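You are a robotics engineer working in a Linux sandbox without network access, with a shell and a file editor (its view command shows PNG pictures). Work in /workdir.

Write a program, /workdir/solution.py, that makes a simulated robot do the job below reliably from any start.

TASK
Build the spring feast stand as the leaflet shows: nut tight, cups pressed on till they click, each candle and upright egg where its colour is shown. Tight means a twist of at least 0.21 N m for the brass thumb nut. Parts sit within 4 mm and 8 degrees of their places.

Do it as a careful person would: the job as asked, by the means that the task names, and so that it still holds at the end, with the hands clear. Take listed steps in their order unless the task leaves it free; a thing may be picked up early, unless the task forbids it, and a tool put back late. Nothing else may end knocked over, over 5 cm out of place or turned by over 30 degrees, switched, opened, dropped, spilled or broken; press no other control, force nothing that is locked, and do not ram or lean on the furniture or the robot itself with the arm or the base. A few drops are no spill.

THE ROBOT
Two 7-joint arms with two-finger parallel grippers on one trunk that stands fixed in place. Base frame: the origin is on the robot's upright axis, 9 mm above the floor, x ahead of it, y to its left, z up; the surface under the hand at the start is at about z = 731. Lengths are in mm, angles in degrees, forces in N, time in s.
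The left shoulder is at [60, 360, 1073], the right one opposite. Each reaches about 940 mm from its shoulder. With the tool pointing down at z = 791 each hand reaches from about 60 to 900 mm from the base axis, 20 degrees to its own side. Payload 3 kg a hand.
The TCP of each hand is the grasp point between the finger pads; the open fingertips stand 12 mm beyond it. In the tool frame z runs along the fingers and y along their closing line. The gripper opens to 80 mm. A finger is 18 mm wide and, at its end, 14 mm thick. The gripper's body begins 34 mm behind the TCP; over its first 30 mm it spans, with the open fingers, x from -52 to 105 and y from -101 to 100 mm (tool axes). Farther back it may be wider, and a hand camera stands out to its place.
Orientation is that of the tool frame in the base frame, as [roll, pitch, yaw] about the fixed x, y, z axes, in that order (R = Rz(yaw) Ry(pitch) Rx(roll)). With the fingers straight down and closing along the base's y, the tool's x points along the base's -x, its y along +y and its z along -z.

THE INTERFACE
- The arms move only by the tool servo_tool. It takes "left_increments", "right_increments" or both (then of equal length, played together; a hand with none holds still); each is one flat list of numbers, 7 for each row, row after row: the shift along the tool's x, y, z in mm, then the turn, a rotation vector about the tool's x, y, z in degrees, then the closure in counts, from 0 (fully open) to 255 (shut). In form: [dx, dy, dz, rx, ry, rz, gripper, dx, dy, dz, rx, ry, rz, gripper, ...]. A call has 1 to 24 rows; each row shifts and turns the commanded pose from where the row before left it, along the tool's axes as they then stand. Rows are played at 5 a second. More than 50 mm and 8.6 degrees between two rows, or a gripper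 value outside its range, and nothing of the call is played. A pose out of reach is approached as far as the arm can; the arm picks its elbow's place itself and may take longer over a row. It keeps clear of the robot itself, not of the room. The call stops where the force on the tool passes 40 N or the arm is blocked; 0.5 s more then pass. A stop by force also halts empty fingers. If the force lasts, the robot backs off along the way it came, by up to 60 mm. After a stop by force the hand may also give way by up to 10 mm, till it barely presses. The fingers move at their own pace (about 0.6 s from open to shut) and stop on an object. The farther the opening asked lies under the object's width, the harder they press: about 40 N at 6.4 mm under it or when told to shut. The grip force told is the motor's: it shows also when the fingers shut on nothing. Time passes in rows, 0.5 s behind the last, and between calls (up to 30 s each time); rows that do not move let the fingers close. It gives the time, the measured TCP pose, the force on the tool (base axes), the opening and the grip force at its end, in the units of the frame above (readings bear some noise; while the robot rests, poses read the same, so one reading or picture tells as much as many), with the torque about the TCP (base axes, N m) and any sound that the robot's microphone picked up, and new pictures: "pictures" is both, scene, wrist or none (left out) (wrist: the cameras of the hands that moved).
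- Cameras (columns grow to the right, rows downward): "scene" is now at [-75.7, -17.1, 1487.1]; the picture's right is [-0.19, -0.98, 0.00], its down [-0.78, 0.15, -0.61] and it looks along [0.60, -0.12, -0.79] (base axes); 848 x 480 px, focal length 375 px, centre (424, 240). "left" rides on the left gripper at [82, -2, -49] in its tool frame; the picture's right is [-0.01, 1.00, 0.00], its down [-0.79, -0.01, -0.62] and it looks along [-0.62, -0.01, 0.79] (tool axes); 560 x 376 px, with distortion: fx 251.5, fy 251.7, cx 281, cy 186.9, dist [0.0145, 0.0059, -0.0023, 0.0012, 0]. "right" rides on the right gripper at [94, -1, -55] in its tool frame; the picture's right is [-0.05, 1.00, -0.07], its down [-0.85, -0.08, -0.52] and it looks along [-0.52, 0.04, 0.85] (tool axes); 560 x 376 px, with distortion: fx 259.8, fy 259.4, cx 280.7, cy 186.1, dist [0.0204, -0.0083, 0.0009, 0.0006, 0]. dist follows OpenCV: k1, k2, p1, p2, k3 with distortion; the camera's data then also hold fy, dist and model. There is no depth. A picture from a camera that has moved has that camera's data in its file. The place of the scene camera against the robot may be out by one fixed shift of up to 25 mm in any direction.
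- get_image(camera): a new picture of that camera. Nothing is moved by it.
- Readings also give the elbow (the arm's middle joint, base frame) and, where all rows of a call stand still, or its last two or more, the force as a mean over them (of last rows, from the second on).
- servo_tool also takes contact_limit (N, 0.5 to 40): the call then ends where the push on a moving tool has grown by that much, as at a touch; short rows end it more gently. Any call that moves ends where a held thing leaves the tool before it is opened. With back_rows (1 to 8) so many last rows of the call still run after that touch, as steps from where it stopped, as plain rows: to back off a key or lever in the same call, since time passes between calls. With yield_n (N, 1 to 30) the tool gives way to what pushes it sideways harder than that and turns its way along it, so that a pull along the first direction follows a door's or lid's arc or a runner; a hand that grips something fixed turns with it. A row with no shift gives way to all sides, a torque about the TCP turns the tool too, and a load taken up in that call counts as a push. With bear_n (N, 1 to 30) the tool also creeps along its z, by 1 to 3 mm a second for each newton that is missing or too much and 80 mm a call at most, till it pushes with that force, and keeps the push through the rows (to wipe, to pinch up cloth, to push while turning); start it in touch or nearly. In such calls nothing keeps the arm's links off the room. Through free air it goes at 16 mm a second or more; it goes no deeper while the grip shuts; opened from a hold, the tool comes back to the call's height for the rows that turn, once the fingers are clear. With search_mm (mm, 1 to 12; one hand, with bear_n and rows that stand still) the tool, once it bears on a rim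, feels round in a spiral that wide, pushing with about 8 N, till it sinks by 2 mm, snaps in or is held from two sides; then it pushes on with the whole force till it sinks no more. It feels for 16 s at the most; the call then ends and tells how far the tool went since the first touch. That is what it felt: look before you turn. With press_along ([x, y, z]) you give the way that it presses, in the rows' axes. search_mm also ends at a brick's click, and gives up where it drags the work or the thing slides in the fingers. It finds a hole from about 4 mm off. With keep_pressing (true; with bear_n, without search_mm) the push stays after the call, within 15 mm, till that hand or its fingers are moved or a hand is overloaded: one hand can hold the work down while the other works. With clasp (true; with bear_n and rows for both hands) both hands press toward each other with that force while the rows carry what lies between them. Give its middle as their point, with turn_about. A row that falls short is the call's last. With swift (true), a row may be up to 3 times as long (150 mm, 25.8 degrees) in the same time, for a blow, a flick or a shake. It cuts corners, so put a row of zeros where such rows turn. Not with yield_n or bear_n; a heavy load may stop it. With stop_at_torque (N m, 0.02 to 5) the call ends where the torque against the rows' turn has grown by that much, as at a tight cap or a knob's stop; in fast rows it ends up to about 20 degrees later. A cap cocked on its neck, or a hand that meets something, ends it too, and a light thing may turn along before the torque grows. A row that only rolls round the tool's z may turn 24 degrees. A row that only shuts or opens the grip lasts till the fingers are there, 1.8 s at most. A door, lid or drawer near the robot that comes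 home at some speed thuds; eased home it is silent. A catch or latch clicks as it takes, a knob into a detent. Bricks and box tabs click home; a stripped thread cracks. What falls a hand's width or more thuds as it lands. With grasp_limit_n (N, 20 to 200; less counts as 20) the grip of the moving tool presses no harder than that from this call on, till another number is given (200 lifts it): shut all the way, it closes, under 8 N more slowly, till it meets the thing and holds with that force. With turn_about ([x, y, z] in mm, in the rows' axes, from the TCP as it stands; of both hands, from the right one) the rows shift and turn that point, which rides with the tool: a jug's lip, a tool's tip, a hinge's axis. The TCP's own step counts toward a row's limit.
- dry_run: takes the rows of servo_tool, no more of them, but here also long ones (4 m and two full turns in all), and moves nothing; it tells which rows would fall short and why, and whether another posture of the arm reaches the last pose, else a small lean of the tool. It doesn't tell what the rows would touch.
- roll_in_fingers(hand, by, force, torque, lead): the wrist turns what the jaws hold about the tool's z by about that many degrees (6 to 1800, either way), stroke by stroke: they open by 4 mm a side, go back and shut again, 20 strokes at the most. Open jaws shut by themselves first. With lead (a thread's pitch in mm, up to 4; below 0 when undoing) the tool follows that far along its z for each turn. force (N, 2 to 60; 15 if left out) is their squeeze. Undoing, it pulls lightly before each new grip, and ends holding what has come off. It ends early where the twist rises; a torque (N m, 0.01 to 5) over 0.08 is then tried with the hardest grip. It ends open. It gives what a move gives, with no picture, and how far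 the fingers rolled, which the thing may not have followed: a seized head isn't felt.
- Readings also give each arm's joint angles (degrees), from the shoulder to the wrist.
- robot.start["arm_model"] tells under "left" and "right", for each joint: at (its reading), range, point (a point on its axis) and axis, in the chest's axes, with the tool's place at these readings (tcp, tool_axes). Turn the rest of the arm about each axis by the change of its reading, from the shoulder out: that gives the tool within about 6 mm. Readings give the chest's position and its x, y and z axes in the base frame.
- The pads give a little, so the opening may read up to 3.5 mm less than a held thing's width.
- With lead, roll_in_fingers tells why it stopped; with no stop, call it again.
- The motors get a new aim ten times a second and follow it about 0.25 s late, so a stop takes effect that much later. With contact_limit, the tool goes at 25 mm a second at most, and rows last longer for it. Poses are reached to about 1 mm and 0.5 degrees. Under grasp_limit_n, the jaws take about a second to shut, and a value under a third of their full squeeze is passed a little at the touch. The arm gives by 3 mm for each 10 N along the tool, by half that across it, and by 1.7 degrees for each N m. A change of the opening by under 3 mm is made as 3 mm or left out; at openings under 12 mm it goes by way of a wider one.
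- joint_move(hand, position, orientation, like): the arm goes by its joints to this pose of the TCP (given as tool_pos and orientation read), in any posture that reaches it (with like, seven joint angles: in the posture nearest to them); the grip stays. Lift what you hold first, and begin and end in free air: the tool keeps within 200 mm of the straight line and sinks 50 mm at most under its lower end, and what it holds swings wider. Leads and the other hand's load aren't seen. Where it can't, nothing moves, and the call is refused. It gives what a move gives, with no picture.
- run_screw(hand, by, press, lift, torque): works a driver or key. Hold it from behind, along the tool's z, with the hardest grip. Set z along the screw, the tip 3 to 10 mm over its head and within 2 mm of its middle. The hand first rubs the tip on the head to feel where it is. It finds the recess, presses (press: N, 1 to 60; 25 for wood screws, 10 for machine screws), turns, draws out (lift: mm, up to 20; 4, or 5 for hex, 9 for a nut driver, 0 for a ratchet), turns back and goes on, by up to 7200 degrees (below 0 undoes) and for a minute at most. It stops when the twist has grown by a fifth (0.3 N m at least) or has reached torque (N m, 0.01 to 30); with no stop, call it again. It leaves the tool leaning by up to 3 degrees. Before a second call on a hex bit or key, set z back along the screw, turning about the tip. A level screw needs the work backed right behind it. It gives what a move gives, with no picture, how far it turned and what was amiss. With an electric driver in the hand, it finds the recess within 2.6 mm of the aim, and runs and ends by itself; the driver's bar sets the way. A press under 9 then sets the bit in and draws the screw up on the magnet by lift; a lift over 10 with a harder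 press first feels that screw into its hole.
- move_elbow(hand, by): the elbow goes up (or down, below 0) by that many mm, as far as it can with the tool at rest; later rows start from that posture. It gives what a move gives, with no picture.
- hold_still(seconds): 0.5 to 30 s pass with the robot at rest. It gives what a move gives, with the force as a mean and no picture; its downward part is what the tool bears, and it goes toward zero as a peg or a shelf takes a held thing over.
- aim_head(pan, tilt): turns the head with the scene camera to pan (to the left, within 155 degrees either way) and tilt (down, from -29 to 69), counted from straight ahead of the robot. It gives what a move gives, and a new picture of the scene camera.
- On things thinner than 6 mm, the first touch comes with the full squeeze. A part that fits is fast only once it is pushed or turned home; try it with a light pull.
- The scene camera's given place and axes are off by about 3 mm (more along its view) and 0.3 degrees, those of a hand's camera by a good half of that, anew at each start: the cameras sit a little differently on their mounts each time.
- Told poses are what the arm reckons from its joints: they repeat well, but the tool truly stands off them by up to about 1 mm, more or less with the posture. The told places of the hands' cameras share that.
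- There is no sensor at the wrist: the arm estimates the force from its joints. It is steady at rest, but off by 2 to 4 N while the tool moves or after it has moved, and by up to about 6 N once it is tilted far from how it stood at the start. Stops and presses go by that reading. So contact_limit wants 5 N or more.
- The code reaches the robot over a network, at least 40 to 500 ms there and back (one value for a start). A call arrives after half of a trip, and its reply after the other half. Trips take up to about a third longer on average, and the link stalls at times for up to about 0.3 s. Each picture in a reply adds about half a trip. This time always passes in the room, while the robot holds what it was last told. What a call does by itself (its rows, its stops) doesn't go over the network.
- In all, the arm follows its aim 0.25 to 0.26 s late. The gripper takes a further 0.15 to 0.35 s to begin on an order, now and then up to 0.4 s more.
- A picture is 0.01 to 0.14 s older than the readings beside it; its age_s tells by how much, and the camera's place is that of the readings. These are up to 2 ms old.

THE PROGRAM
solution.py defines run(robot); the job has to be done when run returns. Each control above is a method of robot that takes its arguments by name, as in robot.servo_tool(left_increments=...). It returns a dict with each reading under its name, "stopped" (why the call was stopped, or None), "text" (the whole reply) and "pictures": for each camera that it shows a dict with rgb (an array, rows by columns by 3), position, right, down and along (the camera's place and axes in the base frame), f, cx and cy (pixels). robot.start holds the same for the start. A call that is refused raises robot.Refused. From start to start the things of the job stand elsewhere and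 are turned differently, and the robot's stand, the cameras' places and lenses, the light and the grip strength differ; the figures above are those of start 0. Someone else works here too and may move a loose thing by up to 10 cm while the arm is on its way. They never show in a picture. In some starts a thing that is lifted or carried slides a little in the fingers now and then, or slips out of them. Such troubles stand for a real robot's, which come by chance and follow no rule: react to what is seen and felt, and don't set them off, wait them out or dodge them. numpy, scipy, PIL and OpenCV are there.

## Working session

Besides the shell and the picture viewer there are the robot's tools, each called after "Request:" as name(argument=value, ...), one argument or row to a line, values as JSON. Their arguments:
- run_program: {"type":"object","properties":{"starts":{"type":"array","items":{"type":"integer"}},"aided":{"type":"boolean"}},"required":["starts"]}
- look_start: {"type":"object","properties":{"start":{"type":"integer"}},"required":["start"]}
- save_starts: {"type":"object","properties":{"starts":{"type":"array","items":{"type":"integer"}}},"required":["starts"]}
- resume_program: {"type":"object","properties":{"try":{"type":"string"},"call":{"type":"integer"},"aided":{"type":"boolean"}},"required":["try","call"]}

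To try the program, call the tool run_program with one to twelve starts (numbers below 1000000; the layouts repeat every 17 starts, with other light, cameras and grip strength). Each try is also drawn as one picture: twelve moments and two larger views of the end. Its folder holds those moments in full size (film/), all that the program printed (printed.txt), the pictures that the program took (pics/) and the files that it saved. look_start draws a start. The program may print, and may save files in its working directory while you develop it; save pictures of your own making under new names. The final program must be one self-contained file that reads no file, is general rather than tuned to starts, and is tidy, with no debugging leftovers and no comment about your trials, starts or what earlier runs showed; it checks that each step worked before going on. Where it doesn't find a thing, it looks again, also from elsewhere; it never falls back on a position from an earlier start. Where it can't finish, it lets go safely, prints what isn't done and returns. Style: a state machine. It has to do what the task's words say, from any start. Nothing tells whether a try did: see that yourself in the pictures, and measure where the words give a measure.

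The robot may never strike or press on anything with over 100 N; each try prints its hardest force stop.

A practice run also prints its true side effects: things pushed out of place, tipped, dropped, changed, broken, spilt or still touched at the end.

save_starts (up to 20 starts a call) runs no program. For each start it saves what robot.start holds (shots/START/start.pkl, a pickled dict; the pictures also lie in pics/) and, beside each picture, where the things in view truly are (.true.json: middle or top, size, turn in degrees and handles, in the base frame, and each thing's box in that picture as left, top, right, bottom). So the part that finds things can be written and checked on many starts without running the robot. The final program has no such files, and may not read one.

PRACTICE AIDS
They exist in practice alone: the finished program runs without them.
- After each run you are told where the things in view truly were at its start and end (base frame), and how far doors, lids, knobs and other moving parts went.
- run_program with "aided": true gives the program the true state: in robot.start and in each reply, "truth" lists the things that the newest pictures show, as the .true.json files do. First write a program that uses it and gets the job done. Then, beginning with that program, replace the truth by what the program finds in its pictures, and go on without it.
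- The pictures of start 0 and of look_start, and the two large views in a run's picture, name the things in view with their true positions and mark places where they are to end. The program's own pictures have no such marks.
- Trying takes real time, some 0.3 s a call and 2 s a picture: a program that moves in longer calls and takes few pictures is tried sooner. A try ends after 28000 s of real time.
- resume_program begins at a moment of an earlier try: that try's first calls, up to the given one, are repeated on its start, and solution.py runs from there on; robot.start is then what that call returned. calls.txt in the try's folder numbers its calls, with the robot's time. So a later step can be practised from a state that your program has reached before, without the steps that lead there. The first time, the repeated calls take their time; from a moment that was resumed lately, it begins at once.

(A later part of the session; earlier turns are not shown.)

View /workdir/v/a.png

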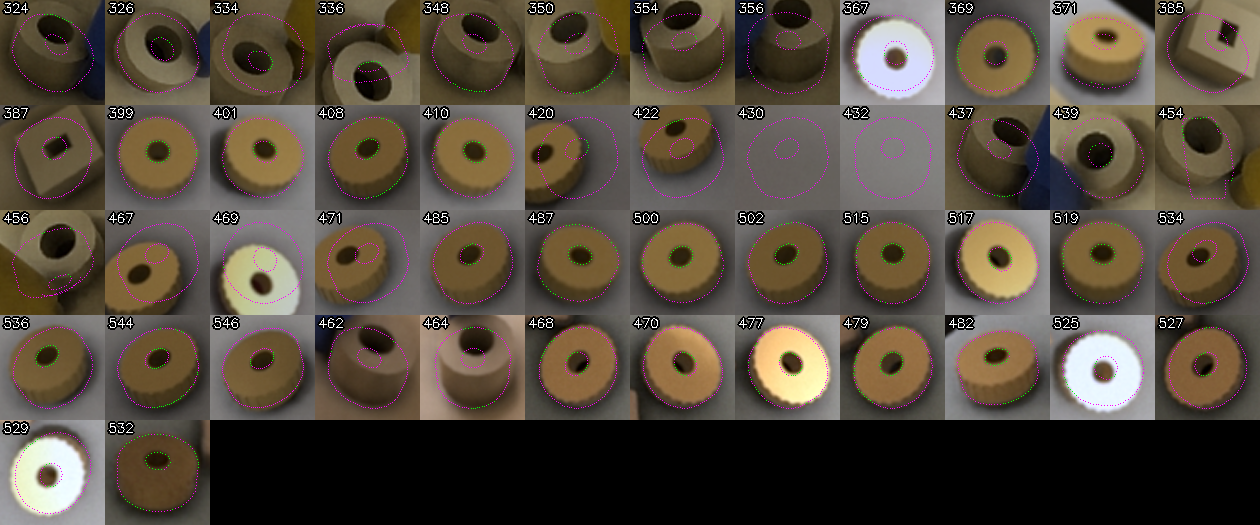

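```bash
cd /workdir; ls; wc -l src/*; cat /tmp/nt.py; grep -n "def " src/e_scene.py src/c_vision.py
```

```text
__pycache__
dev
mk
pics
runs
shots
solution.py
src
start0
v
   109 src/a_geometry.py
   246 src/b_shapes.py
   308 src/c_vision.py
   199 src/d_robot.py
   388 src/e_scene.py
   473 src/f_plan.py
   800 src/g_job.py
  2523 total
import sys,re,collections; sys.path.insert(0,'/workdir/dev')
from lib import *
def cases():
    C=[]
    for d in sorted(glob.glob('runs/04[01489]_*')+glob.glob('runs/038_*')):
        run=os.path.basename(d); L=open(d+'/log.txt').read()
        for m in re.finditer(r'^LOCATE nut #(\d+).*\n((?:  .*\n)*)(PLAN|!!)',L,re.M):
            ns=[int(x) for x in re.findall(r'#(\d+) pic',m[2])][:2]
            if len(ns)<2: continue
            if m[3]=='PLAN': B=state(run,ns[-1]); t=B.thing
            else:
                B=state(run,int(m[1])); t=(B.scene.named('nut') or [None])[0]
                if t is None: continue
            C.append((run[:3]+'_'+run[9:],m[3]=='PLAN',B,t,[handview(run,n,B) for n in ns]))
    return C
if __name__=='__main__':
    C=cases(); ims=[]
    for name,ok,B,t,V in C:
        if (not ok and name!='049_78') or (ok and t.quality<0.56):
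            f=refit(t,V,B.scene.things(t),slack=(5,5,2,2,2,2))
            ims+=[label(overlay(v,[f],size=105),f'{name} {"+" if ok else "-"}' if v is V[0] else 'q%.2f'%f.quality) for v in V]
    sheet(ims,12)
    for r,hole in ((14,4.25),(13.8,4.25),(13.6,4.25),(13.4,4.25),(13.7,4.1),(13.7,4.4)):
        marks = [patch(circle(hole, NUT_HEIGHT, 16), "dark"), patch(circle(hole, 0, 16), "dark", -Z)]
        S=Shape([lathe([(r, NUT_BOSS), (r, NUT_HEIGHT)], "brass"),lathe([(8, 0), (8, NUT_BOSS)], "brass", 16)], marks)
        q=[refit(replace(t,shape=S.scaled(B.scene.scale)),V,B.scene.things(t),slack=(3,3,1,2,2,3),reaches=(4,3,2)).quality for name,ok,B,t,V in C if ok]
        print(r,hole,np.mean(q).round(3),np.percentile(q,(0,10,25,50)))
src/e_scene.py:13:    def __iter__(self):
src/e_scene.py:16:    def __str__(self):
src/e_scene.py:20:    def centre(self):
src/e_scene.py:23:    def share_in(self, other):
src/e_scene.py:27:    def rest(self):
src/e_scene.py:34:def find_stand(views):
src/e_scene.py:51:def find_table(views, stand):
src/e_scene.py:64:    def edges(yaw):
src/e_scene.py:82:def leaflet_shape():
src/e_scene.py:89:def find_leaflet(views, stand, table):
src/e_scene.py:102:    def page(yaw, distance):
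src/e_scene.py:105:    def disagreement(plane):
src/e_scene.py:121:def read_colours(view, leaflet, places):
src/e_scene.py:134:def find_fittings(views, table, others):
src/e_scene.py:172:def colour_match(shape, pose, views, others=(), shifts=ORIGIN, points=None):
src/e_scene.py:183:def best_views(views, point, radius, others, most=4):
src/e_scene.py:190:def refit(thing, views, others, **options):
src/e_scene.py:198:def resting(shape, R, foot):
src/e_scene.py:203:def likely_poses(shape, rest, period, spot, views, z):
src/e_scene.py:221:def propped(thing):
src/e_scene.py:231:    def __init__(self, views):
src/e_scene.py:240:    def thing(self, kind, colour, pose, quality=1.0):
src/e_scene.py:244:    def z(self):
src/e_scene.py:247:    def things(self, *but):
src/e_scene.py:250:    def room(self, points, front=0.0):
src/e_scene.py:255:    def rescale(self, pose, factor):
src/e_scene.py:261:    def move_stand(self, pose):
src/e_scene.py:269:    def track_stand(self, views):
src/e_scene.py:280:    def floor(self, point):
src/e_scene.py:287:    def guesses(self, colour, pixel, floor, view, views, usual):
src/e_scene.py:297:    def settle(self, thing, views, others, reaches=(6, 4, 3, 2)):
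src/e_scene.py:311:    def identify(self, colour, blob, view, views):
src/e_scene.py:313:        def cover(thing):
src/e_scene.py:316:        def worth(thing):
src/e_scene.py:334:    def detect(self, views, colours=ALIKE):
src/e_scene.py:354:    def prune(self):
src/e_scene.py:363:    def named(self, name):
src/e_scene.py:368:    def review(self, views, sought=None):
src/c_vision.py:21:def sample(image, uv):
src/c_vision.py:31:def camera_pose(picture):
src/c_vision.py:47:    def __init__(self, picture, pose, tone=Tone(), in_front=()):
src/c_vision.py:56:    def rgb(self):
src/c_vision.py:60:    def hsv(self):
src/c_vision.py:66:    def darkness(self):
src/c_vision.py:71:    def covered(self):
src/c_vision.py:74:    def likeness(self, colour):
src/c_vision.py:92:    def glare(self, points):
src/c_vision.py:97:    def project(self, points):
src/c_vision.py:107:    def rays(self, uv):
src/c_vision.py:113:    def on_level(self, uv, z):
src/c_vision.py:117:    def inside(self, uv, border=4):
src/c_vision.py:120:    def zoom(self, point):
src/c_vision.py:124:    def sees(self, points, others=(), margin=1.0):
src/c_vision.py:132:    def entries(self, rays, things, margin):
src/c_vision.py:141:    def silhouette(self, things, colours=None):
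src/c_vision.py:154:    def blobs(self, colour, skip):
src/c_vision.py:162:def measure_tone(views):
src/c_vision.py:174:def consensus(views, colour, points, others=()):
src/c_vision.py:182:def along_loop(view, loop, spacing):
src/c_vision.py:195:def edge_spacing(view, shape, pose):
src/c_vision.py:199:def expected_edges(view, shape, pose, others):
src/c_vision.py:229:def find_edges(view, uv, normals, colours, reach):
src/c_vision.py:267:def fit_shape(shape, pose, views, others=(), slack=(10, 10, 10, 20, 20, 20), reaches=(8, 5, 3, 2),
```

```bash
cd /workdir; cat src/e_scene.py
```

```text
# ---------------------------------------------------------------- the room


@dataclass(eq=False)
class Thing:
    kind: str
    colour: str
    shape: Shape
    pose: Pose
    quality: float = 1.0  # how well it fits the pictures, from 0 to 1
    evidence: float = 0.0  # grows with that and with the length of the edges that it explains

    def __iter__(self):
        return iter((self.shape, self.pose))

    def __str__(self):
        return f"{self.colour} {self.kind}" if self.colour else self.kind

    @property
    def centre(self):
        return self.pose(self.shape.centre)

    def share_in(self, other):
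        return other.shape.contains(other.pose.local(self.pose(self.shape.core))).mean()

    @property
    def rest(self):
        """The number of the way of resting that is nearest to its pose."""
        ways = [Pose(R=turn(rest)) for rest, _ in RESTS[self.kind]]
        return int(np.argmin([angle(way.R[2], self.pose.R[2]) if self.kind == "arm" else abs(way.tilt - self.pose.tilt)
                              for way in ways]))


def find_stand(views):
    """The fit of the stand, turned as its white star tells."""
    grid = np.mgrid[150:950:6.0, -550:550:6.0, 745:746]
    spots = grid.reshape(3, -1).T
    copper = np.float32(consensus(views, "copper", spots)).reshape(grid.shape[1:3])
    disc = np.float32(cv2.getStructuringElement(cv2.MORPH_ELLIPSE, (41, 41)))
    fit = Fit(Pose(spots[cv2.filter2D(copper, -1, disc).argmax()] - 8 * Z), 0.0, 0)
    yaws = np.arange(0, 360, 2.0)
    for reaches in ((16, 10, 6), (8, 5, 3, 2, 2)):
        ring = fit.pose.p + fit.scale * circle(STAR_CIRCLE, TRAY_FLOOR, len(yaws)) * (-1, -1, 1)
        white = consensus(views, "white", ring)
        yaw = yaws[np.argmax(sum(np.roll(white, k) for k in range(-3, 4)))]
        fit = fit_shape(shape_of("stand"), level(fit.pose.p, yaw), views, (), (20, 20, 20, 0.01, 0.01, 5), reaches,
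                        stretch=0.05)
    return fit


def find_table(views, stand):
    """A frame along the table's edges, and where they lie in it: the low and the high x and y."""
    cell = 4.0
    grid = np.mgrid[-450:800:cell, -900:900:cell, 0:1]
    spots = grid.reshape(3, -1).T
    slope, count = np.zeros((len(spots), 2)), np.zeros((len(spots), 1))
    for view in views:
        seen = view.sees(stand.p + spots)[:, None]
        grey = np.log(sample(view.rgb, view.project(stand.p + spots)).mean(1) + 10).reshape(grid.shape[1:3])
        slope += seen * np.reshape(np.gradient(grey), (2, -1)).T.clip(-0.04, 0.04)
        count += seen
    slope /= np.maximum(count, 1)

    def edges(yaw):
        R = turn(Z, yaw)[:2, :2]
        places, rises = spots[:, :2] @ R, slope @ R
        for axis, first, last in ((0, -320, -130), (1, -850, -500), (0, 450, 750), (1, 500, 850)):
            along = np.abs(places[:, 1 - axis] - 150 * axis) < (600, 320)[axis]
            strip = along & (places[:, axis] > first) & (places[:, axis] < last)
            bins = ((places[strip, axis] - first) / cell).astype(int)
            step = np.convolve(np.bincount(bins, -np.sign(last) * rises[strip, axis]), np.ones(3), "same")
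            yield step.max(), first + cell * (step.argmax() + 0.5)

    best = max(np.arange(-15, 15.1, 0.5), key=lambda yaw: sum(strength for strength, _ in edges(yaw)))
    return level(stand.p, best), np.reshape([place for _, place in edges(best)], (2, 2))


PAGE_LEAN, PLAN_RADIUS, PLAN_UP_PAGE = 28.5, 34.0, 46.0
BOARD_THICKNESS = 8.0


def leaflet_shape():
    """The sheet and its prop, in the frame of the picture that shows the stand from above."""
    page = rectangle(-340, 88, -PLAN_UP_PAGE, 258, 1)
    back = vec(0, math.sin(math.radians(PAGE_LEAN)), -math.cos(math.radians(PAGE_LEAN)))
    return Shape([Solid(np.vstack([page, page[:2] + 230 * back]), "white")], spacing=10.0)


def find_leaflet(views, stand, table):
    """The frame of the leaflet's picture from above (y up the page), and how well it matches."""
    cell = 3.0
    grid = np.mgrid[-150:330:cell, 0:105:cell, 0:1]
    spots = grid.reshape(3, -1).T
    coarse = np.mgrid[-190:190:6.0, 30:240:6.0, 0:1].reshape(3, -1).T
    inks = []
    for view in views:  # the print is the only fine pattern of colour above the table
        chroma = np.ptp(view.rgb, axis=2) / (view.rgb.max(2) + 40)
        detail = (cv2.GaussianBlur(chroma, (0, 0), 1.2) - cv2.GaussianBlur(chroma, (0, 0), 5)).clip(-0.05, 0.05)
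        detail[cv2.dilate(view.silhouette([stand]) | view.covered, np.ones((9, 9))) > 0] = 0
        inks.append(np.pad(10 * detail[1:-1, 1:-1], 1))

    def page(yaw, distance):
        return table @ Pose(distance * X, turn(Z, yaw - 90) @ turn(X, 90 - PAGE_LEAN))

    def disagreement(plane):
        ink = np.array([sample(image, view.project(page(*plane)(coarse))) for view, image in zip(views, inks)])
        return np.sum(ink ** 2) - np.sum(ink.sum(0) ** 2)

    guess = vec(*min(itertools.product(range(-33, 34, 3), range(130, 350, 7)), key=disagreement))
    sheet = page(*minimize(disagreement, guess, method="Nelder-Mead", tol=0.05,
                           options={"initial_simplex": guess + 2 * np.eye(3, 2)}).x)
    paper = np.float32(consensus(views, "white", sheet(spots), [stand])).reshape(grid.shape[1:3])
    radius = cell * norm(np.mgrid[-15:16, -15:16], axis=0)
    inner, outer = radius < PLAN_RADIUS - 2, np.abs(radius - PLAN_RADIUS - 7) < 4
    match = cv2.filter2D(paper, -1, outer / outer.sum() - inner / inner.sum()).ravel()
    match *= np.abs(spots[:, 1] - PLAN_UP_PAGE) < 12
    best = np.argmax(match + spots[:, 0] / 1500)  # it is the last picture of the bottom row
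    return sheet @ Pose(spots[best]), match[best]


def read_colours(view, leaflet, places):
    """The colours that the picture from above shows at four places of the stand, or None if unclear."""
    disc = Shape([lathe([(PLAN_RADIUS, -0.1), (PLAN_RADIUS, 0)], "copper", 48)])
    fit = fit_shape(disc, leaflet.pose, [view], (), (4, 4, 4, 1, 1, 0.01), frame=leaflet.pose)
    tints, likeness = unit(vec(*(TINTS[colour] for colour in COLOURS))), []
    for place in places:
        dot = fit.pose(circle(1.2, 0, 8, turn(Z, 90) @ flat(place) * PLAN_RADIUS / TRAY_RADIUS))
        likeness.append(tints @ unit(sample(view.rgb, view.project(dot)).mean(0)))
    ranked = sorted((np.trace(vec(*likeness)[:, order]), order) for order in itertools.permutations(range(4)))
    clear = fit.support > 0.4 and ranked[-1][0] > max(3.6, ranked[-2][0] + 0.04)
    return [COLOURS[k] for k in ranked[-1][1]] if clear else None


def find_fittings(views, table, others):
    """Points on the wooden boards and on their holders, which show by their dark holes."""
    grid = np.mgrid[-230:330:3.0, -660:660:3.0, BOARD_THICKNESS:BOARD_THICKNESS + 1]
    spots = table(grid.reshape(3, -1).T)
    wood = np.uint8(consensus(views, "wood", spots, others) > 0.5).reshape(grid.shape[1:3])
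    wood = cv2.morphologyEx(wood, cv2.MORPH_OPEN, np.ones((7, 7)))
    for outline in cv2.findContours(wood, cv2.RETR_EXTERNAL, cv2.CHAIN_APPROX_SIMPLE)[0]:
        cv2.fillConvexPoly(wood, cv2.convexHull(outline), 1)
    on_board = cv2.dilate(wood, np.ones((3, 3))).ravel() > 0
    dark = np.zeros(wood.shape, np.float32)
    dark.ravel()[on_board] = consensus(views, "dark", spots[on_board] + 16 * Z, others)
    parts = cKDTree(np.vstack([pose(shape.cloud)[:, :2] for shape, pose in others]))
    dark.ravel()[parts.query(spots[:, :2], distance_upper_bound=10)[0] < 10] = 0
    holes = (dark > 0.25) & (dark == cv2.dilate(dark, np.ones((15, 15))))
    holder = lathe([(14, 0), (14, 19)], "wood", 12).surface(5.0)
    return np.vstack([thin(spots[on_board], 5.0), *(hole + holder for hole in spots[holes.ravel()])])


# ---------------------------------------------------------------- loose things

PARTS = [("hub", None, 1), ("arm", None, 4), ("dish", None, 1), ("nut", None, 1), ("cup", None, 4), ("pot", None, 1),
         *((kind, colour, 1) for kind in ("egg", "candle") for colour in COLOURS)]
# The ways in which a part can rest, as rotation vectors, each with the period of its look in yaw.
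RESTS = {
    "egg": [(ORIGIN, 0), (90 * Y, 360)],
    "candle": [(ORIGIN, 0), (90 * Y, 360)],
    "pot": [(ORIGIN, 0), (90 * Y, 360)],
    "cup": [(ORIGIN, 0), (49 * Y, 360), (115 * Y, 360), (180 * Y, 0)],
    "nut": [(ORIGIN, 0), (90 * Y, 360), (180 * Y, 0)],
    "hub": [(ORIGIN, 90), (90 * Y, 180)],
    "dish": [(ORIGIN, 0)],
    "arm": [(6 * Y, 360), (85 * X, 360), (-85 * X, 360)],
}
ALIKE = {"brass": ("brass", "yellow"), "red": ("red", "copper"), "copper": ("copper", "red", "brass"),
         "walnut": ("walnut", "copper", "red", "brass"), "green": ("green",), "blue": ("blue",)}
GOOD_ENOUGH = 0.35


def colour_match(shape, pose, views, others=(), shifts=ORIGIN, points=None):
    """The share of the shape's colours where the views should show them, for each of the small shifts."""
    core, total, count = pose(shape.core[:points]), 0, 0
    for view in views:
        uv = view.project(shifts[..., None, :] + core)
        seen = view.sees(core, [*others, *((part, pose) for part in shape.pale_parts)]) & view.inside(uv)
        total += np.sum(seen * np.max([sample(view.likeness(c), uv) for c in shape.colours], axis=0), axis=-1)
        count += np.sum(seen, axis=-1)
    return total / np.maximum(count, 10)


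def best_views(views, point, radius, others, most=4):
    """The views that show the most of a ball."""
    ball = point + np.vstack([circle(radius, 0, 8), circle(radius / 2, radius / 2, 4)])
    worth = [view.sees(ball, others).mean() ** 2 * view.zoom(point) for view in views]
    return [views[k] for k in np.argsort(worth)[::-1][:most] if worth[k] > max(0.3 * max(worth), 0.05)]


def refit(thing, views, others, **options):
    """The thing as fitted anew to the views, judged by its edges and its colour."""
    fit = fit_shape(thing.shape, thing.pose, views, others, **options)
    match = colour_match(thing.shape, fit.pose, views, others)
    quality = fit.support * float(ramp(match, 0.1, 0.65) * ramp(fit.length, 20, 60))
    return replace(thing, pose=fit.pose, quality=quality, evidence=quality ** 2 * fit.length)


def resting(shape, R, foot):
    """The pose in which the shape, turned by R, stands over this point."""
    return Pose(foot - flat(R @ shape.centre) - (shape.vertices @ R[2]).min() * Z, R)


def likely_poses(shape, rest, period, spot, views, z):
    """Resting poses near the spot that the colours speak for."""
    reach = 0.6 * shape.radius + 6
    offsets = np.mgrid[-reach:reach:13j, -reach:reach:13j, 0:1].reshape(3, -1).T
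    scored = []
    for yaw in np.arange(0, max(period, 1), 10):
        pose = resting(shape, turn(Z, yaw) @ turn(rest), flat(spot) + z * Z)
        match = colour_match(shape, pose, views, shifts=offsets, points=30)
        scored.append((match.max(), yaw, pose.shifted(offsets[match > 0.97 * match.max() - 1e-9].mean(0))))
    scored.sort(reverse=True)
    chosen = {}
    for match, yaw, pose in scored:
        distinct = all(abs(wrap(yaw - other, period)) > 15 + period / 40 for other in chosen)
        if match > max(0.3, 0.75 * scored[0][0]) and distinct:
            chosen[yaw] = pose
    return list(chosen.values())


def propped(thing):
    """The thing in all the slanted poses that it might have if it leans on something."""
    for tilt, yaw in itertools.product((18, 40, 65), range(0, 360, 45)):
        R = turn(turn(Z, yaw)[:, 0], tilt) @ (thing.pose.R if thing.kind in ("arm", "hub") else np.eye(3))
        yield replace(thing, pose=Pose(thing.centre - R @ thing.shape.centre, R))


class Scene:
    """What is known of the table and of the things on it."""

    def __init__(self, views):
        fit = find_stand(views)
        self.scale = fit.scale
        self.stand = self.thing("stand", None, fit.pose, fit.support)
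        self.table, self.bounds = find_table(views, fit.pose)
        self.leaflet = Thing("leaflet", None, leaflet_shape(), *find_leaflet(views, self.stand, self.table))
        self.loose, self.built, self.fittings = [], [], np.zeros((0, 3))
        self.jolted = False  # whether what stands free on the stand may have been upset, and has to be looked at again

    def thing(self, kind, colour, pose, quality=1.0):
        return Thing(kind, colour, shape_of(kind, colour, self.scale), pose, quality)

    @property
    def z(self):
        return self.table.p[2]

    def things(self, *but):
        return [t for t in (self.stand, self.leaflet, *self.built, *self.loose) if t not in but]

    def room(self, points, front=0.0):
        """How far inside the table's outline the points are, with the front edge moved out by that much."""
        xy = self.table.local(points)[..., :2]
        return np.minimum(xy - self.bounds[0] + (front, 0), self.bounds[1] - xy).min(-1)

    def rescale(self, pose, factor):
        self.scale *= factor
        self.stand.pose, self.table.p[2] = pose, pose.p[2]
        for thing in (self.stand, *self.loose):
            thing.shape = shape_of(thing.kind, thing.colour, self.scale)

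    def move_stand(self, pose):
        move, self.stand.pose = pose @ self.stand.pose.inverse, pose
        for thing in self.built:
            thing.pose = move @ thing.pose
        if norm(move(pose.p) - pose.p) > 8:  # what was seen there meanwhile was the stand itself
            self.jolted = True
            self.loose = [thing for thing in self.loose if norm(flat(thing.centre - pose.p)) > self.scale * TRAY_RADIUS]

    def track_stand(self, views):
        """Follows the stand, which is light and may have been shifted. Tells whether it was seen."""
        stand, eggs = self.stand, [thing for thing in self.built if thing.kind == "egg"]
        for reaches in ((8, 5, 3, 2), (40, 25, 15, 8, 5, 3, 2)):
            fit = fit_shape(stand.shape, stand.pose, views, self.things(stand, *eggs), (5, 5, 0.01, 0.001, 0.001, 1),
                            reaches, riders=eggs)
            if fit.support > 0.4:
                self.move_stand(fit.pose)
                return True
        return False

    def floor(self, point):
        """The height of what a thing at this point would come to rest on: the mounted dish, or the table."""
        for dish in (thing for thing in self.built if thing.kind == "dish"):
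            if norm(flat(point - dish.pose.p)) < DISH_RADIUS and point[2] > dish.pose.p[2]:
                return dish.pose.p[2] + DISH_FLOOR
        return self.z

    def guesses(self, colour, pixel, floor, view, views, usual):
        """Parts of the colour that may lie at the pixel, resting in the usual way or in the others."""
        for kind, tint, _ in PARTS:
            shape = shape_of(kind, tint, self.scale)
            if colour in shape.colours or (colour, tint) == ("brass", "yellow"):
                for rest, period in RESTS[kind][:1] if usual else RESTS[kind][1:]:
                    spot = view.on_level(pixel, floor + 4 + 0.6 * np.ptp(shape.vertices @ turn(rest)[2]))
                    for pose in likely_poses(shape, rest, period, spot, views, floor + 4):
                        yield self.thing(kind, tint, pose)

    def settle(self, thing, views, others, reaches=(6, 4, 3, 2)):
        """Fits a loose thing; where it could not be resting, it counts for nothing."""
        tip = 10 if thing.kind == "arm" or thing.pose.tilt > 10 else 2
        thing = refit(thing, views, others, slack=(10, 10, 3, tip, tip, 20), reaches=reaches)
        standing = thing.kind != "arm" and thing.pose.tilt < (12 if thing.kind in ("egg", "candle") else 4)
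        if standing and len(reaches) > 2:
            upright = replace(thing, pose=thing.pose.turned(turn(swing(thing.pose.R[:, 2], Z)), thing.centre))
            thing = refit(upright, views, others, slack=(3, 3, 1, 0.001, 0.001, 3), reaches=(2,))
        foot = thing.pose(thing.shape.vertices)[:, 2].min() - self.floor(thing.centre)
        printed = self.leaflet.shape.contains(self.leaflet.pose.local(thing.centre), 4)
        mounted = any(other.kind == thing.kind and norm(other.centre - thing.centre) < 15 for other in self.built)
        possible = -7 < foot < 20 and self.room(thing.centre) > 0 and not printed and not mounted
        return thing if possible else replace(thing, quality=0.0, evidence=0.0)

    def identify(self, colour, blob, view, views):
        """The part that best explains a patch of colour in the view, or None."""
        def cover(thing):
            return cv2.dilate(view.silhouette([thing]), np.ones((3, 3)))[blob[:, 1], blob[:, 0]].mean()

        def worth(thing):
            return thing.evidence * cover(thing) * (1.3 if thing.pose.tilt < (30 if thing.kind == "arm" else 10) else 1)

        pixel, others, best = np.median(blob, axis=0), self.things(), []
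        floor = self.floor(view.on_level(pixel, self.z + ROD_TOP))
        views = best_views(views, view.on_level(pixel, floor + 28), 25, others)
        for how in ("usual", "unusual", "propped") if views else ():
            if how != "propped":
                guesses = self.guesses(colour, pixel, floor, view, views, how == "usual")
            else:
                guesses = [guess for thing in best if thing.evidence > 10 for guess in propped(thing)]
            rough = [self.settle(guess, views[:2], others, (9, 4)) for guess in guesses]
            best += [self.settle(thing, views, others) for thing in sorted(rough, key=worth)[-4:]]
            best = sorted(best, key=worth)[-1:]
            if best and best[0].quality > 0.65 and cover(best[0]) > 0.9:
                break
        return best[0] if best and cover(best[0]) > 0.3 else None

    def detect(self, views, colours=ALIKE):
        """Adds the parts that the views show besides the known ones."""
        for colour, alike in colours.items():
            masks = [view.silhouette(self.things(), alike) | view.covered for view in views]
            blobs = [(blob, view) for view, mask in zip(views, masks) for blob in view.blobs(colour, mask)]
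            new = []
            for blob, view in sorted(blobs, key=lambda item: -len(item[0])):
                blob = blob[cv2.dilate(view.silhouette(new), np.ones((7, 7)))[blob[:, 1], blob[:, 0]] == 0]
                if len(blob) < 25:
                    continue
                spot = view.on_level(np.median(blob, axis=0), self.z + 28)
                if (len(blob) < 120 * view.zoom(spot) ** 2 or self.room(spot) < -10
                        or not view.sees(spot[None], [self.leaflet])[0]):
                    continue
                thing = self.identify(colour, blob, view, views)
                if thing and thing.quality > GOOD_ENOUGH:
                    new.append(thing)
                    self.loose.append(thing)
        self.prune()

    def prune(self):
        """Of two things in the same place, only the likelier stays."""
        for weak, strong in itertools.combinations(sorted(self.loose, key=lambda thing: thing.quality), 2):
            hollow = (weak.kind == "dish") != (strong.kind == "dish")
            if weak in self.loose and not hollow and max(weak.share_in(strong), strong.share_in(weak)) > 0.2:
                self.loose.remove(weak)
        eggs = [thing for thing in self.built if thing.kind == "egg"]
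        self.loose = [thing for thing in self.loose if all(thing.share_in(egg) < 0.2 for egg in eggs)]

    def named(self, name):
        """The loose things of this colour and kind, the likeliest first."""
        return sorted((thing for thing in self.loose if str(thing) == str(name)),
                      key=lambda thing: 0.15 * (thing.pose.tilt > 30) - thing.quality)

    def review(self, views, sought=None):
        """Brings the loose things up to date with fresh views. Doubtful ones compete with new guesses."""
        doubtful = []
        for thing in list(self.loose):
            others, core = self.things(thing), thing.pose(thing.shape.core)
            showing = [view for view in views
                       if thing is sought or view.zoom(thing.centre) > 0.6 and view.sees(core, others).mean() > 0.7]
            if showing:
                fresh = self.settle(thing, showing, others)
                if len(showing) > 1 and fresh.quality > 0.65 and fresh.pose.tilt < 30:
                    thing.pose, thing.quality = fresh.pose, fresh.quality
                elif len(showing) > 1 or fresh.quality < 0.25:
                    self.loose.remove(thing)
                    doubtful += [fresh] if fresh.quality > 0.5 else []
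        self.detect(views)
        self.loose += doubtful
        self.prune()
        if sought and sought.colour == "red" and not self.named(sought):
            self.detect(views, {"red": ("red",)})  # it may lie on the copper tray
```

```bash
cd /workdir; cat src/g_job.py | sed -n 1,420p
```

```text
# ---------------------------------------------------------------- the job

# For each kind of part: the squeeze (N), how far above its seat it can first touch, and how far short it may stop.
SQUEEZE = {"egg": 35, "hub": 40, "arm": 200, "dish": 200, "nut": 200, "cup": 200, "pot": 20, "candle": 30}
LEAD_IN = {"egg": 14, "hub": 48, "arm": 19, "dish": 28, "nut": 14, "cup": 8, "pot": 15, "candle": 21}
SHORT = {"egg": 7, "hub": 3, "arm": 3.5, "dish": 3, "nut": 9.5, "cup": 6, "pot": 4, "candle": 5}
TOUCH, GUARD = 6.5, 9.0  # N, at which a move ends when seating a part, and when reaching for one
NUT_TWIST, NUT_PRESS = 0.23, 12.0  # N m that the nut has to stand, and N that keep the light stand from turning along
NUT_PITCH, MOST_STROKES = 1.25, 27  # a stroke is a good half turn
CUP_PRESSES = [(10, 0), (20, 0), (27, 0), (30, 0), (30, -3), (35, 0), (35, 3), (35, -5)]  # N, and degrees of rocking
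MOST_BEARING, GIVE = 30, 0.7  # a harder press is made by going deeper, by this many mm for each N
PECKS = sorted(itertools.product((0, 1.8, -1.8), np.linspace(-2.4, 2.4, 9)),
               key=lambda xy: math.hypot(0.7 * xy[0], xy[1]))[:19]
SURVEY_HEIGHT = 1090.0
SURVEY = [(430, 370, 12), (430, 110, 15), (400, 110, 40), (450, 370, 38)]  # x, y to the hand's side, camera pitch
SIDE_VIEWS = {"count": 3, "distance": 180, "slant": 55}  # only in these does an egg's band show its lean
HOVER, OVERTRAVEL = 20.0, 16.0  # how far before a first touch a part slows down, and how far under its place it may go
CUP_PLAY = 1.0  # how far a candle's foot can stand from the middle of its cup
MOST_GLARE = 0.3
MOST_OFF = 3.5  # how far from its place a part may look
MOST_LEANS = (5.8, 7.5, 9.0)  # and how far leant: at first, after some tries, and once it has passed
FREE_STANDING = ("egg", "pot", "candle")
RAISED = ("hub", "arm", "dish", "cup", "candle")  # in their seats, these are higher up than the search looks
MOST_TROUBLES, MOST_ROUNDS = 18, 32  # for one seat
MOST_ALIKE = 3  # after so many tries in one way, the other ways go first


@dataclass(eq=False)
class Seat:
    """Where a part belongs, as a pose on the stand or on the part that fills the parent seat."""
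    kind: str
    colour: str
    offset: Pose
    parent: "Seat" = None
    thing: Thing = None
    passed: bool = False  # its part has been seen in place
    done: bool = False  # and nothing has cast doubt on that since
    suspect: bool = False  # a part that got lost may have dropped into it
    rounds: int = 0  # how often it has been worked on
    resets: int = 0  # how often its part sat askew

    def __str__(self):
        return f"{self.colour} {self.kind}" if self.colour else self.kind

    @property
    def shape(self):
        return shape_of(self.kind, self.colour)

    def pose(self, stand):
        return (self.parent.thing.pose if self.parent else stand.pose) @ self.offset

    def ideal(self, stand):
        return (self.parent.ideal(stand) if self.parent else stand.pose) @ self.offset


def leaflet_steps(scale, egg_colours, candle_colours):
    """The seats, in the leaflet's order."""
    def seat(kind, at, R=np.eye(3), colour=None, parent=None):
        return Seat(kind, colour, Pose(scale * at, R), parent)

    top = (FLANGE_TOP + HUB_HEIGHT) * Z
    eggs = [seat("egg", at + EGG_SEAT * Z, colour=colour) for at, colour in zip(RING_PLACES, egg_colours)]
    arms = [seat("arm", top + SOCKET_CIRCLE * R[:, 0], R) for R in QUARTERS]
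    cups = [seat("cup", vec(ARM_REACH, 0, DISC_TOP), parent=arm) for arm in arms]
    candles = [seat("candle", CUP_FLOOR * Z, colour=colour, parent=cup) for cup, colour in zip(cups, candle_colours)]
    return [*eggs, seat("hub", FLANGE_TOP * Z), *arms, seat("dish", top), seat("nut", top + DISH_FLOOR * Z),
            *cups, seat("pot", top + DISH_FLOOR * Z), *candles]


class State(Enum):
    SURVEY = auto()
    READ_LEAFLET = auto()
    CHOOSE = auto()
    CHECK_SEAT = auto()
    SEARCH = auto()
    LOCATE = auto()
    PLAN = auto()
    PUSH = auto()
    PICK = auto()
    HAND_OVER = auto()
    SET_ASIDE = auto()
    ALIGN = auto()
    INSERT = auto()
    TIGHTEN = auto()
    PRESS = auto()
    RELEASE = auto()
    VERIFY = auto()
    INSPECT = auto()
    RECOVER = auto()
    FINISH = auto()
    END = auto()


class Builder:
    """The state machine. Each state is the method of its name, and returns the next state."""

    def __init__(self, robot):
        readings = dict(robot.start)
        self.robot, self.hands = robot, [Hand(name, robot, readings) for name in ("left", "right")]
        self.hands[0].other, self.hands[1].other = reversed(self.hands)
        self.hand, self.scene, self.seats = self.hands[0], None, []
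        self.seat = self.thing = self.option = self.errand = None  # the errand is the state that follows the pick
        self.troubles = self.misses = 0
        self.bumps = []  # poses that the tool did not get to
        self.tried = []  # errands begun since the last grasp or push
        self.rest_force, self.gripped, self.slant, self.inspected = ORIGIN, None, 0.0, False

    def run(self, state=State.SURVEY):
        while state is not State.END:
            try:
                state = getattr(self, state.name.lower())()
            except (Trouble, self.robot.Refused, ValueError) as trouble:  # the last from a fit with nothing to go by
                print(f"{state.name.lower()} ({self.seat or 'start'}): {trouble}")
                self.troubles += 1
                state = State.RECOVER if self.troubles <= MOST_TROUBLES else State.FINISH
                if self.troubles > MOST_TROUBLES + 3:
                    state = State.END
        missing = [str(seat) for seat in self.seats if not seat.done] if self.seats else ["everything"]
        print("Not done: " + ", ".join(missing) if missing else "The feast stand is built.")

    # ---- moving and looking

    def planner(self, *ignore, hand=None):
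        variety = self.troubles + (self.seat.rounds // 4 if self.seat else 0)
        return Planner(self.scene, hand or self.hand, ignore, variety, self.bumps)

    def travel(self, rows):
        """Plays the rows. Where the arm falls short of one, it is given the rest in smaller steps."""
        hand = self.hand
        if not rows:
            raise Trouble("no free way for the hand")
        for pace in (1, 0.25, 0.1):
            near = int(np.argmin([unlike(row, hand.pose) for row in rows])) if pace < 1 else 0
            lead = through([hand.aim, *rows[near:near + 2]], ROW_SHIFT * pace, ROW_TURN * pace)
            reply = hand.play(lead + rows[near + 2:])
            if reply["stopped"]:
                raise Trouble(reply["stopped"])
            if norm(hand.pose.p - rows[-1].p) < 8 and norm(turn_vector(hand.pose.R.T @ rows[-1].R)) < 3:
                return
        raise Trouble("the hand fell short of its goal")

    def park(self, hand):
        """Takes the hand up and out of the way, and sets its elbow right."""
        self.hand = hand
        y = np.clip(self.scene.stand.pose.p[1] + (530 if self.troubles else 430) * hand.side, -600, 600)
        home = Pose([480, y, self.scene.z + 330], DOWN)
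        if unlike(hand.pose, home) > 15:
            rows = self.planner().route(home)
            if rows:
                self.travel(rows)
            elif self.creep(Pose([*hand.aim.p[:2], home.p[2] + 40], hand.aim.R), 2 * GUARD) > 80:
                raise Trouble("the hand can't get clear")
        if hand.crooked or unlike(hand.pose, home) > 15:
            with suppress(self.robot.Refused):
                hand.straighten(home.p)
        hand.parked = hand.linkage.forearm(hand.joints)

    def use(self, hand):
        self.park(hand.other)
        if hand.crooked:
            self.park(hand)
        self.hand = hand

    def hand_for(self, point):
        """The hand on the point's side of the table."""
        return self.hands[int(point[1] < 0.7 * self.scene.stand.pose.p[1])]

    def observe(self, points, own=(), count=2, spare=0, **options):
        """Views of the points from several sides. Spare views stand in for those that are spoilt by glare."""
        views = []
        while len(views) < count + min(spare, sum(view.glare(points) > MOST_GLARE for view in views)):
            self.travel(self.planner().viewpoint(points, self.scene.things(*own), views, **options))
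            views.append(self.hand.look())
        return sorted(views, key=lambda view: view.glare(points))[:count]

    def overlook(self):
        """Views of the stand and its surroundings from high up."""
        return self.observe(self.scene.stand.pose(circle(120, 10, 8)), self.scene.things(), count=3, distance=380)

    def creep(self, goal, limit):
        """Goes slowly to the goal, or till a touch. Gives the distance that is left."""
        self.hand.play(between(self.hand.aim, goal, 2.5, 2.0), contact_limit=limit)
        return norm(self.hand.pose.p - goal.p)

    def ease_off(self):
        """Lifts the tool till it no longer presses."""
        for _ in range(3):
            push = self.hand.force[2] - self.rest_force[2]
            if push > 4:
                self.hand.move(self.hand.aim.shifted(0.45 * (push - 1) * Z), pace=0.1)

    def track_stand(self, views):
        """Follows the stand in the views; if it isn't there, looks for it from higher up."""
        scene = self.scene
        if not scene.track_stand(views):
            views = self.overlook()
            if not scene.track_stand(views):
                fit = find_stand(views)
                if fit.support > 0.3:
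                    scene.move_stand(Pose([*fit.pose.p[:2], scene.stand.pose.p[2]], fit.pose.R))
                raise Trouble("the stand is not where it was")

    def close_in(self, tool):
        if self.creep(tool, GUARD) > 3:
            self.bumps.append(tool)
            raise Trouble("the hand met something on its way to the part")

    def take(self, thing, tool, width):
        """Reaches for the part from just before it, and shuts the fingers on it."""
        hand = self.hand
        self.rest_force = hand.force
        self.close_in(tool)
        self.ease_off()
        hold = tool.inverse @ thing.pose
        hand.grip(0, grasp_limit_n=SQUEEZE[thing.kind])
        if abs(hand.width - width) > 4.5 or hand.width < 1:
            self.bumps.append(tool)
            raise Trouble("the fingers missed the part")
        beside = hand.pose.local(tool.p) * (1, 0, 1)  # along the closing line, the pads centre the part
        hand.load, hand.hold, hand.held_width = thing, hold.shifted(beside), hand.width
        self.gripped, self.misses, self.tried = hand.look(at_load=True), 0, []

    def let_go(self, hand, back=40):
        """Opens the fingers and draws them back off the part."""
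        hand.load = None
        hand.grip(hand.held_width + NARROW_SPARE)
        hand.move(hand.aim @ Pose(-back * Z), pace=0.15)

    # ---- states

    def survey(self):
        height = max(SURVEY_HEIGHT, *(hand.pose.p[2] for hand in self.hands))
        for hand in self.hands:
            hand.move(Pose([*hand.pose.p[:2], height], DOWN), pace=0.7)
        for hand in sorted(self.hands, key=lambda hand: -hand.side * hand.pose.p[1]):
            hand.move(Pose([450, 370 * hand.side, height], DOWN), pace=0.7)
        views = []
        for hand in self.hands:
            pictures = []
            for x, y, pitch in SURVEY:
                lean = angle(hand.mount.R[:, 2], Z) - pitch + 4 * (self.troubles % 8)
                hand.move(Pose([x, y * hand.side, height], turn(Y, lean) @ DOWN))
                pictures.append(hand.picture())
            hand.calibrate(pictures)
            views += [hand.view(picture) for picture in pictures]
        scene = Scene(views)
        if scene.stand.quality < 0.4 or scene.leaflet.quality < 0.75:
            raise Trouble("the stand or the leaflet was not found")
        scene.detect(views)
        scene.fittings = find_fittings(views, scene.table, scene.things())
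        self.scene = scene
        return State.READ_LEAFLET

    def read_leaflet(self):
        """Reads the colours from close by, and measures the stand there."""
        scene, stand, leaflet = self.scene, self.scene.stand, self.scene.leaflet
        self.use(self.hand_for(leaflet.pose.p - 50 * Y))
        view, = self.observe(leaflet.pose(circle(PLAN_RADIUS - 6, 0, 8)), [leaflet], count=1, distance=190)
        eggs = read_colours(view, leaflet, RING_PLACES)
        candles = read_colours(view, leaflet, [(SOCKET_CIRCLE + ARM_REACH) * R[:, 0] for R in QUARTERS])
        if not (eggs and candles):
            raise Trouble("the leaflet's colours are unclear")
        views = self.observe(stand.pose(circle(100, 10, 8)), [stand], count=3, distance=270)
        fit = fit_shape(stand.shape, stand.pose, views, scene.things(stand), (5, 5, 5, 0.001, 0.001, 3), stretch=0.02)
        if fit.support < 0.5 - 0.02 * self.troubles:
            self.track_stand(views)
            raise Trouble("the stand is not where it was")
        scene.rescale(fit.pose, fit.scale)
        self.seats, self.troubles = leaflet_steps(scene.scale, eggs, candles), 0
        return State.CHOOSE

    def places(self):
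        """The poses in which the next part may go on the stand."""
        seats = [seat for seat in self.seats if str(seat) == str(self.seat) and (seat is self.seat or not seat.thing)]
        return [place for seat in seats for place in self.places_at(seat, seat.pose(self.scene.stand))]

    def places_at(self, seat, pose):
        """An egg that has toppled may go into its ring at a lesser slant, to be righted from there."""
        slants = [side * by for by in range(16, round(self.slant) - 19, 16) for side in (1, -1)]
        return [Place(same.turned(turn(same.R[:, 1], slant), same(EGG_PIVOT * Z)).shifted(abs(slant) / 25 * Z), seat,
                      slant and 60 + abs(slant)) for same in same_poses(seat.kind, pose) for slant in (0, *slants)]

    def choose(self):
        """Takes up the leaflet's next step, with the part that is the easiest to get at."""
        if self.scene.jolted and self.seat and self.seat.done:
            self.scene.jolted = False
            for seat in self.seats:
                seat.done &= seat.kind not in FREE_STANDING or seat is self.seat
        self.seat, self.slant = next((seat for seat in self.seats if not seat.done), None), 0.0
        if not self.seat:
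            return State.INSPECT
        self.seat.rounds += not self.seat.passed
        if self.seat.rounds + self.seat.resets > MOST_ROUNDS:
            return State.FINISH
        for hand in self.hands:  # after a miss, the part's colour is judged more leniently
            hand.tone.leeway = tuple((colour, 0.3 * (self.troubles % 3)) for colour in self.seat.shape.colours)
        if self.seat.thing:
            return State.VERIFY
        empty = [seat for seat in self.seats if str(seat) == str(self.seat) and not seat.thing]
        candidates, suspects = self.scene.named(self.seat)[:len(empty)], [seat for seat in empty if seat.suspect]
        if suspects and self.seat.kind in RAISED:
            self.seat = suspects[0]
            return State.CHECK_SEAT
        if not candidates:
            return State.SEARCH
        costs = {}
        for thing in candidates if len(candidates) > 1 else ():
            hand = self.hand_for(thing.centre)
            option = self.planner(thing, hand.other, hand=hand).transfer(thing, self.places())
            costs[thing] = option.cost if option else math.inf
            if costs[thing] < 35:
                break
        self.thing = min(costs, key=costs.get, default=candidates[0])
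        return State.LOCATE

    def check_seat(self):
        """Looks whether a lost part has dropped into its seat."""
        scene, seat = self.scene, self.seat
        guess = scene.thing(seat.kind, seat.colour, seat.pose(scene.stand))
        scene.loose = [guess] + [thing for thing in scene.loose if norm(thing.centre - guess.centre) > 15]
        self.use(self.hand_for(guess.centre))
        views = self.observe(guess.pose(guess.shape.core[:12]), [guess])
        scene.loose.remove(guess)
        self.track_stand(views)
        starts = [seat.pose(scene.stand).shifted(height * Z) for height in range(0, LEAD_IN[seat.kind], 5)]
        self.thing = max((refit(replace(guess, pose=pose), views, scene.things(), slack=(2, 2, 3, 5, 5, 10))
                          for pose in starts), key=lambda fit: fit.quality)
        if self.thing.quality < GOOD_ENOUGH:
            seat.suspect = False
            return State.CHOOSE
        if seat.kind == "cup":  # it has yet to be pressed on
            scene.loose.append(self.thing)
            return State.PLAN
        seat.thing = self.thing
        scene.built.append(self.thing)
        return State.VERIFY

    def search(self):
        """Looks over the table from nearer by till the wanted part shows up, first where it may have been mistaken."""
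        scene = self.scene
        spots = scene.table(vec(*itertools.product((-90, 110, 310), (-480, -240, 0, 240, 480), [20])))
        here = flat(self.hand.pose.p) + (scene.z + 20) * Z
        colours = {alike for colour in self.seat.shape.colours for alike in ALIKE.get(colour, ["brass"])}
        open_seats = [str(seat) for seat in self.seats if not seat.thing]
        surplus = [thing for thing in scene.loose if thing in scene.named(thing)[open_seats.count(str(thing)):]]
        mistaken = [thing.centre for thing in surplus if colours & set(thing.shape.colours)]
        for spot in mistaken + sorted([here, *spots], key=lambda spot: norm(spot - here)):
            if not scene.leaflet.shape.contains(scene.leaflet.pose.local(spot)):
                self.use(self.hand_for(spot))
                views = self.observe(circle(100, 0, 8, spot), scene.things(scene.leaflet), distance=280)
                scene.review(views, self.seat)
                if scene.named(self.seat):
                    return State.CHOOSE
        self.troubles, self.seat.suspect = self.troubles + 3, True
        raise Trouble("the part is nowhere to be seen")

    def locate(self):
        """Measures the part and its neighbours from close by."""
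        scene, last_seen = self.scene, self.thing.centre
        self.use(self.hand_for(last_seen))
        views = self.observe(self.thing.pose(self.thing.shape.core[:12]), [self.thing], spare=2)
        if norm(flat(last_seen - scene.stand.pose.p)) < TRAY_RADIUS:
            self.track_stand(views)
        scene.review(views, self.thing)
        near = [thing for thing in scene.named(self.thing) if norm(thing.centre - last_seen) < 30]
        if not near:
            raise Trouble("the part is not where it was")
        self.thing = near[0]
        if self.thing.quality < 0.48 - 0.02 * self.troubles:
            scene.loose.remove(self.thing)
            raise Trouble("the part can't be made out")
        if self.on_rod(self.thing):
            self.thing.pose = Pose(self.thing.centre - self.thing.shape.centre)
        return State.PLAN

    def on_rod(self, thing):
        return thing.kind == "nut" and norm(flat(thing.centre - self.scene.stand.pose.p)) < 6

    def plan(self):
        """Finds a way to get the part to its seat: with one hand, through both, or else by making room first."""
        self.slant = self.thing.pose.tilt * (self.thing.kind == "egg")
        scene, thing, places = self.scene, self.thing, self.places()
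        self.use(self.hand)
        hands = [hand for hand in (self.hand, self.hand.other)
                 if hand is self.hand or hand.side * (thing.centre - scene.stand.pose.p)[1] > -200]

        def seat_it(hand):
            return self.planner(thing, hand.other, hand=hand).transfer(thing, places, makeshift=self.slant > 45)

        def pass_it(hand):
            return thing.pose.tilt > 30 and thing.kind != "egg" and self.planner(thing, hand.other, hand=hand).relay(
                thing, self.planner(thing, hand, hand=hand.other).seating_grasps(thing, places))

        def move_it(hand, part=thing, *gone):
            planner = self.planner(part, hand.other, *gone, hand=hand)
            return planner.transfer(part, planner.free_places(part, {0, part.rest}), makeshift=True)

        def push_it(hand):
            return thing in scene.loose and self.planner(thing, hand.other, hand=hand).push(thing)

        neighbours = sorted((t for t in scene.loose if 0 < norm(t.centre - thing.centre) < 140),
                            key=lambda t: norm(t.centre - thing.centre) - t.centre[2])
        ways = [(seat_it, thing, State.ALIGN), (pass_it, thing, State.HAND_OVER), (move_it, thing, State.SET_ASIDE)]
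        ways += [(lambda hand, part=part: move_it(hand, thing, part) and move_it(hand, part), part, State.SET_ASIDE)
                 for part in neighbours[:3]]
        attempts = [(*way, hand) for way in [*ways, (push_it, thing, None)] for hand in hands]
        attempts.sort(key=lambda attempt: self.tried.count(attempt[2:]) // MOST_ALIKE)
        for way, part, errand, hand in attempts:
            self.option = way(hand)
            if self.option:
                self.thing, self.errand = part, errand
                self.tried.append((errand, hand))
                self.use(hand)
                return State.PICK if errand else State.PUSH
        raise Trouble("there is no room to take the part")

    def reach(self):
        """Brings the hand just before the part, and makes sure that it is still there."""
        hand, thing = self.hand, self.thing
        hand.grip(self.option.width + self.option.spare)
```

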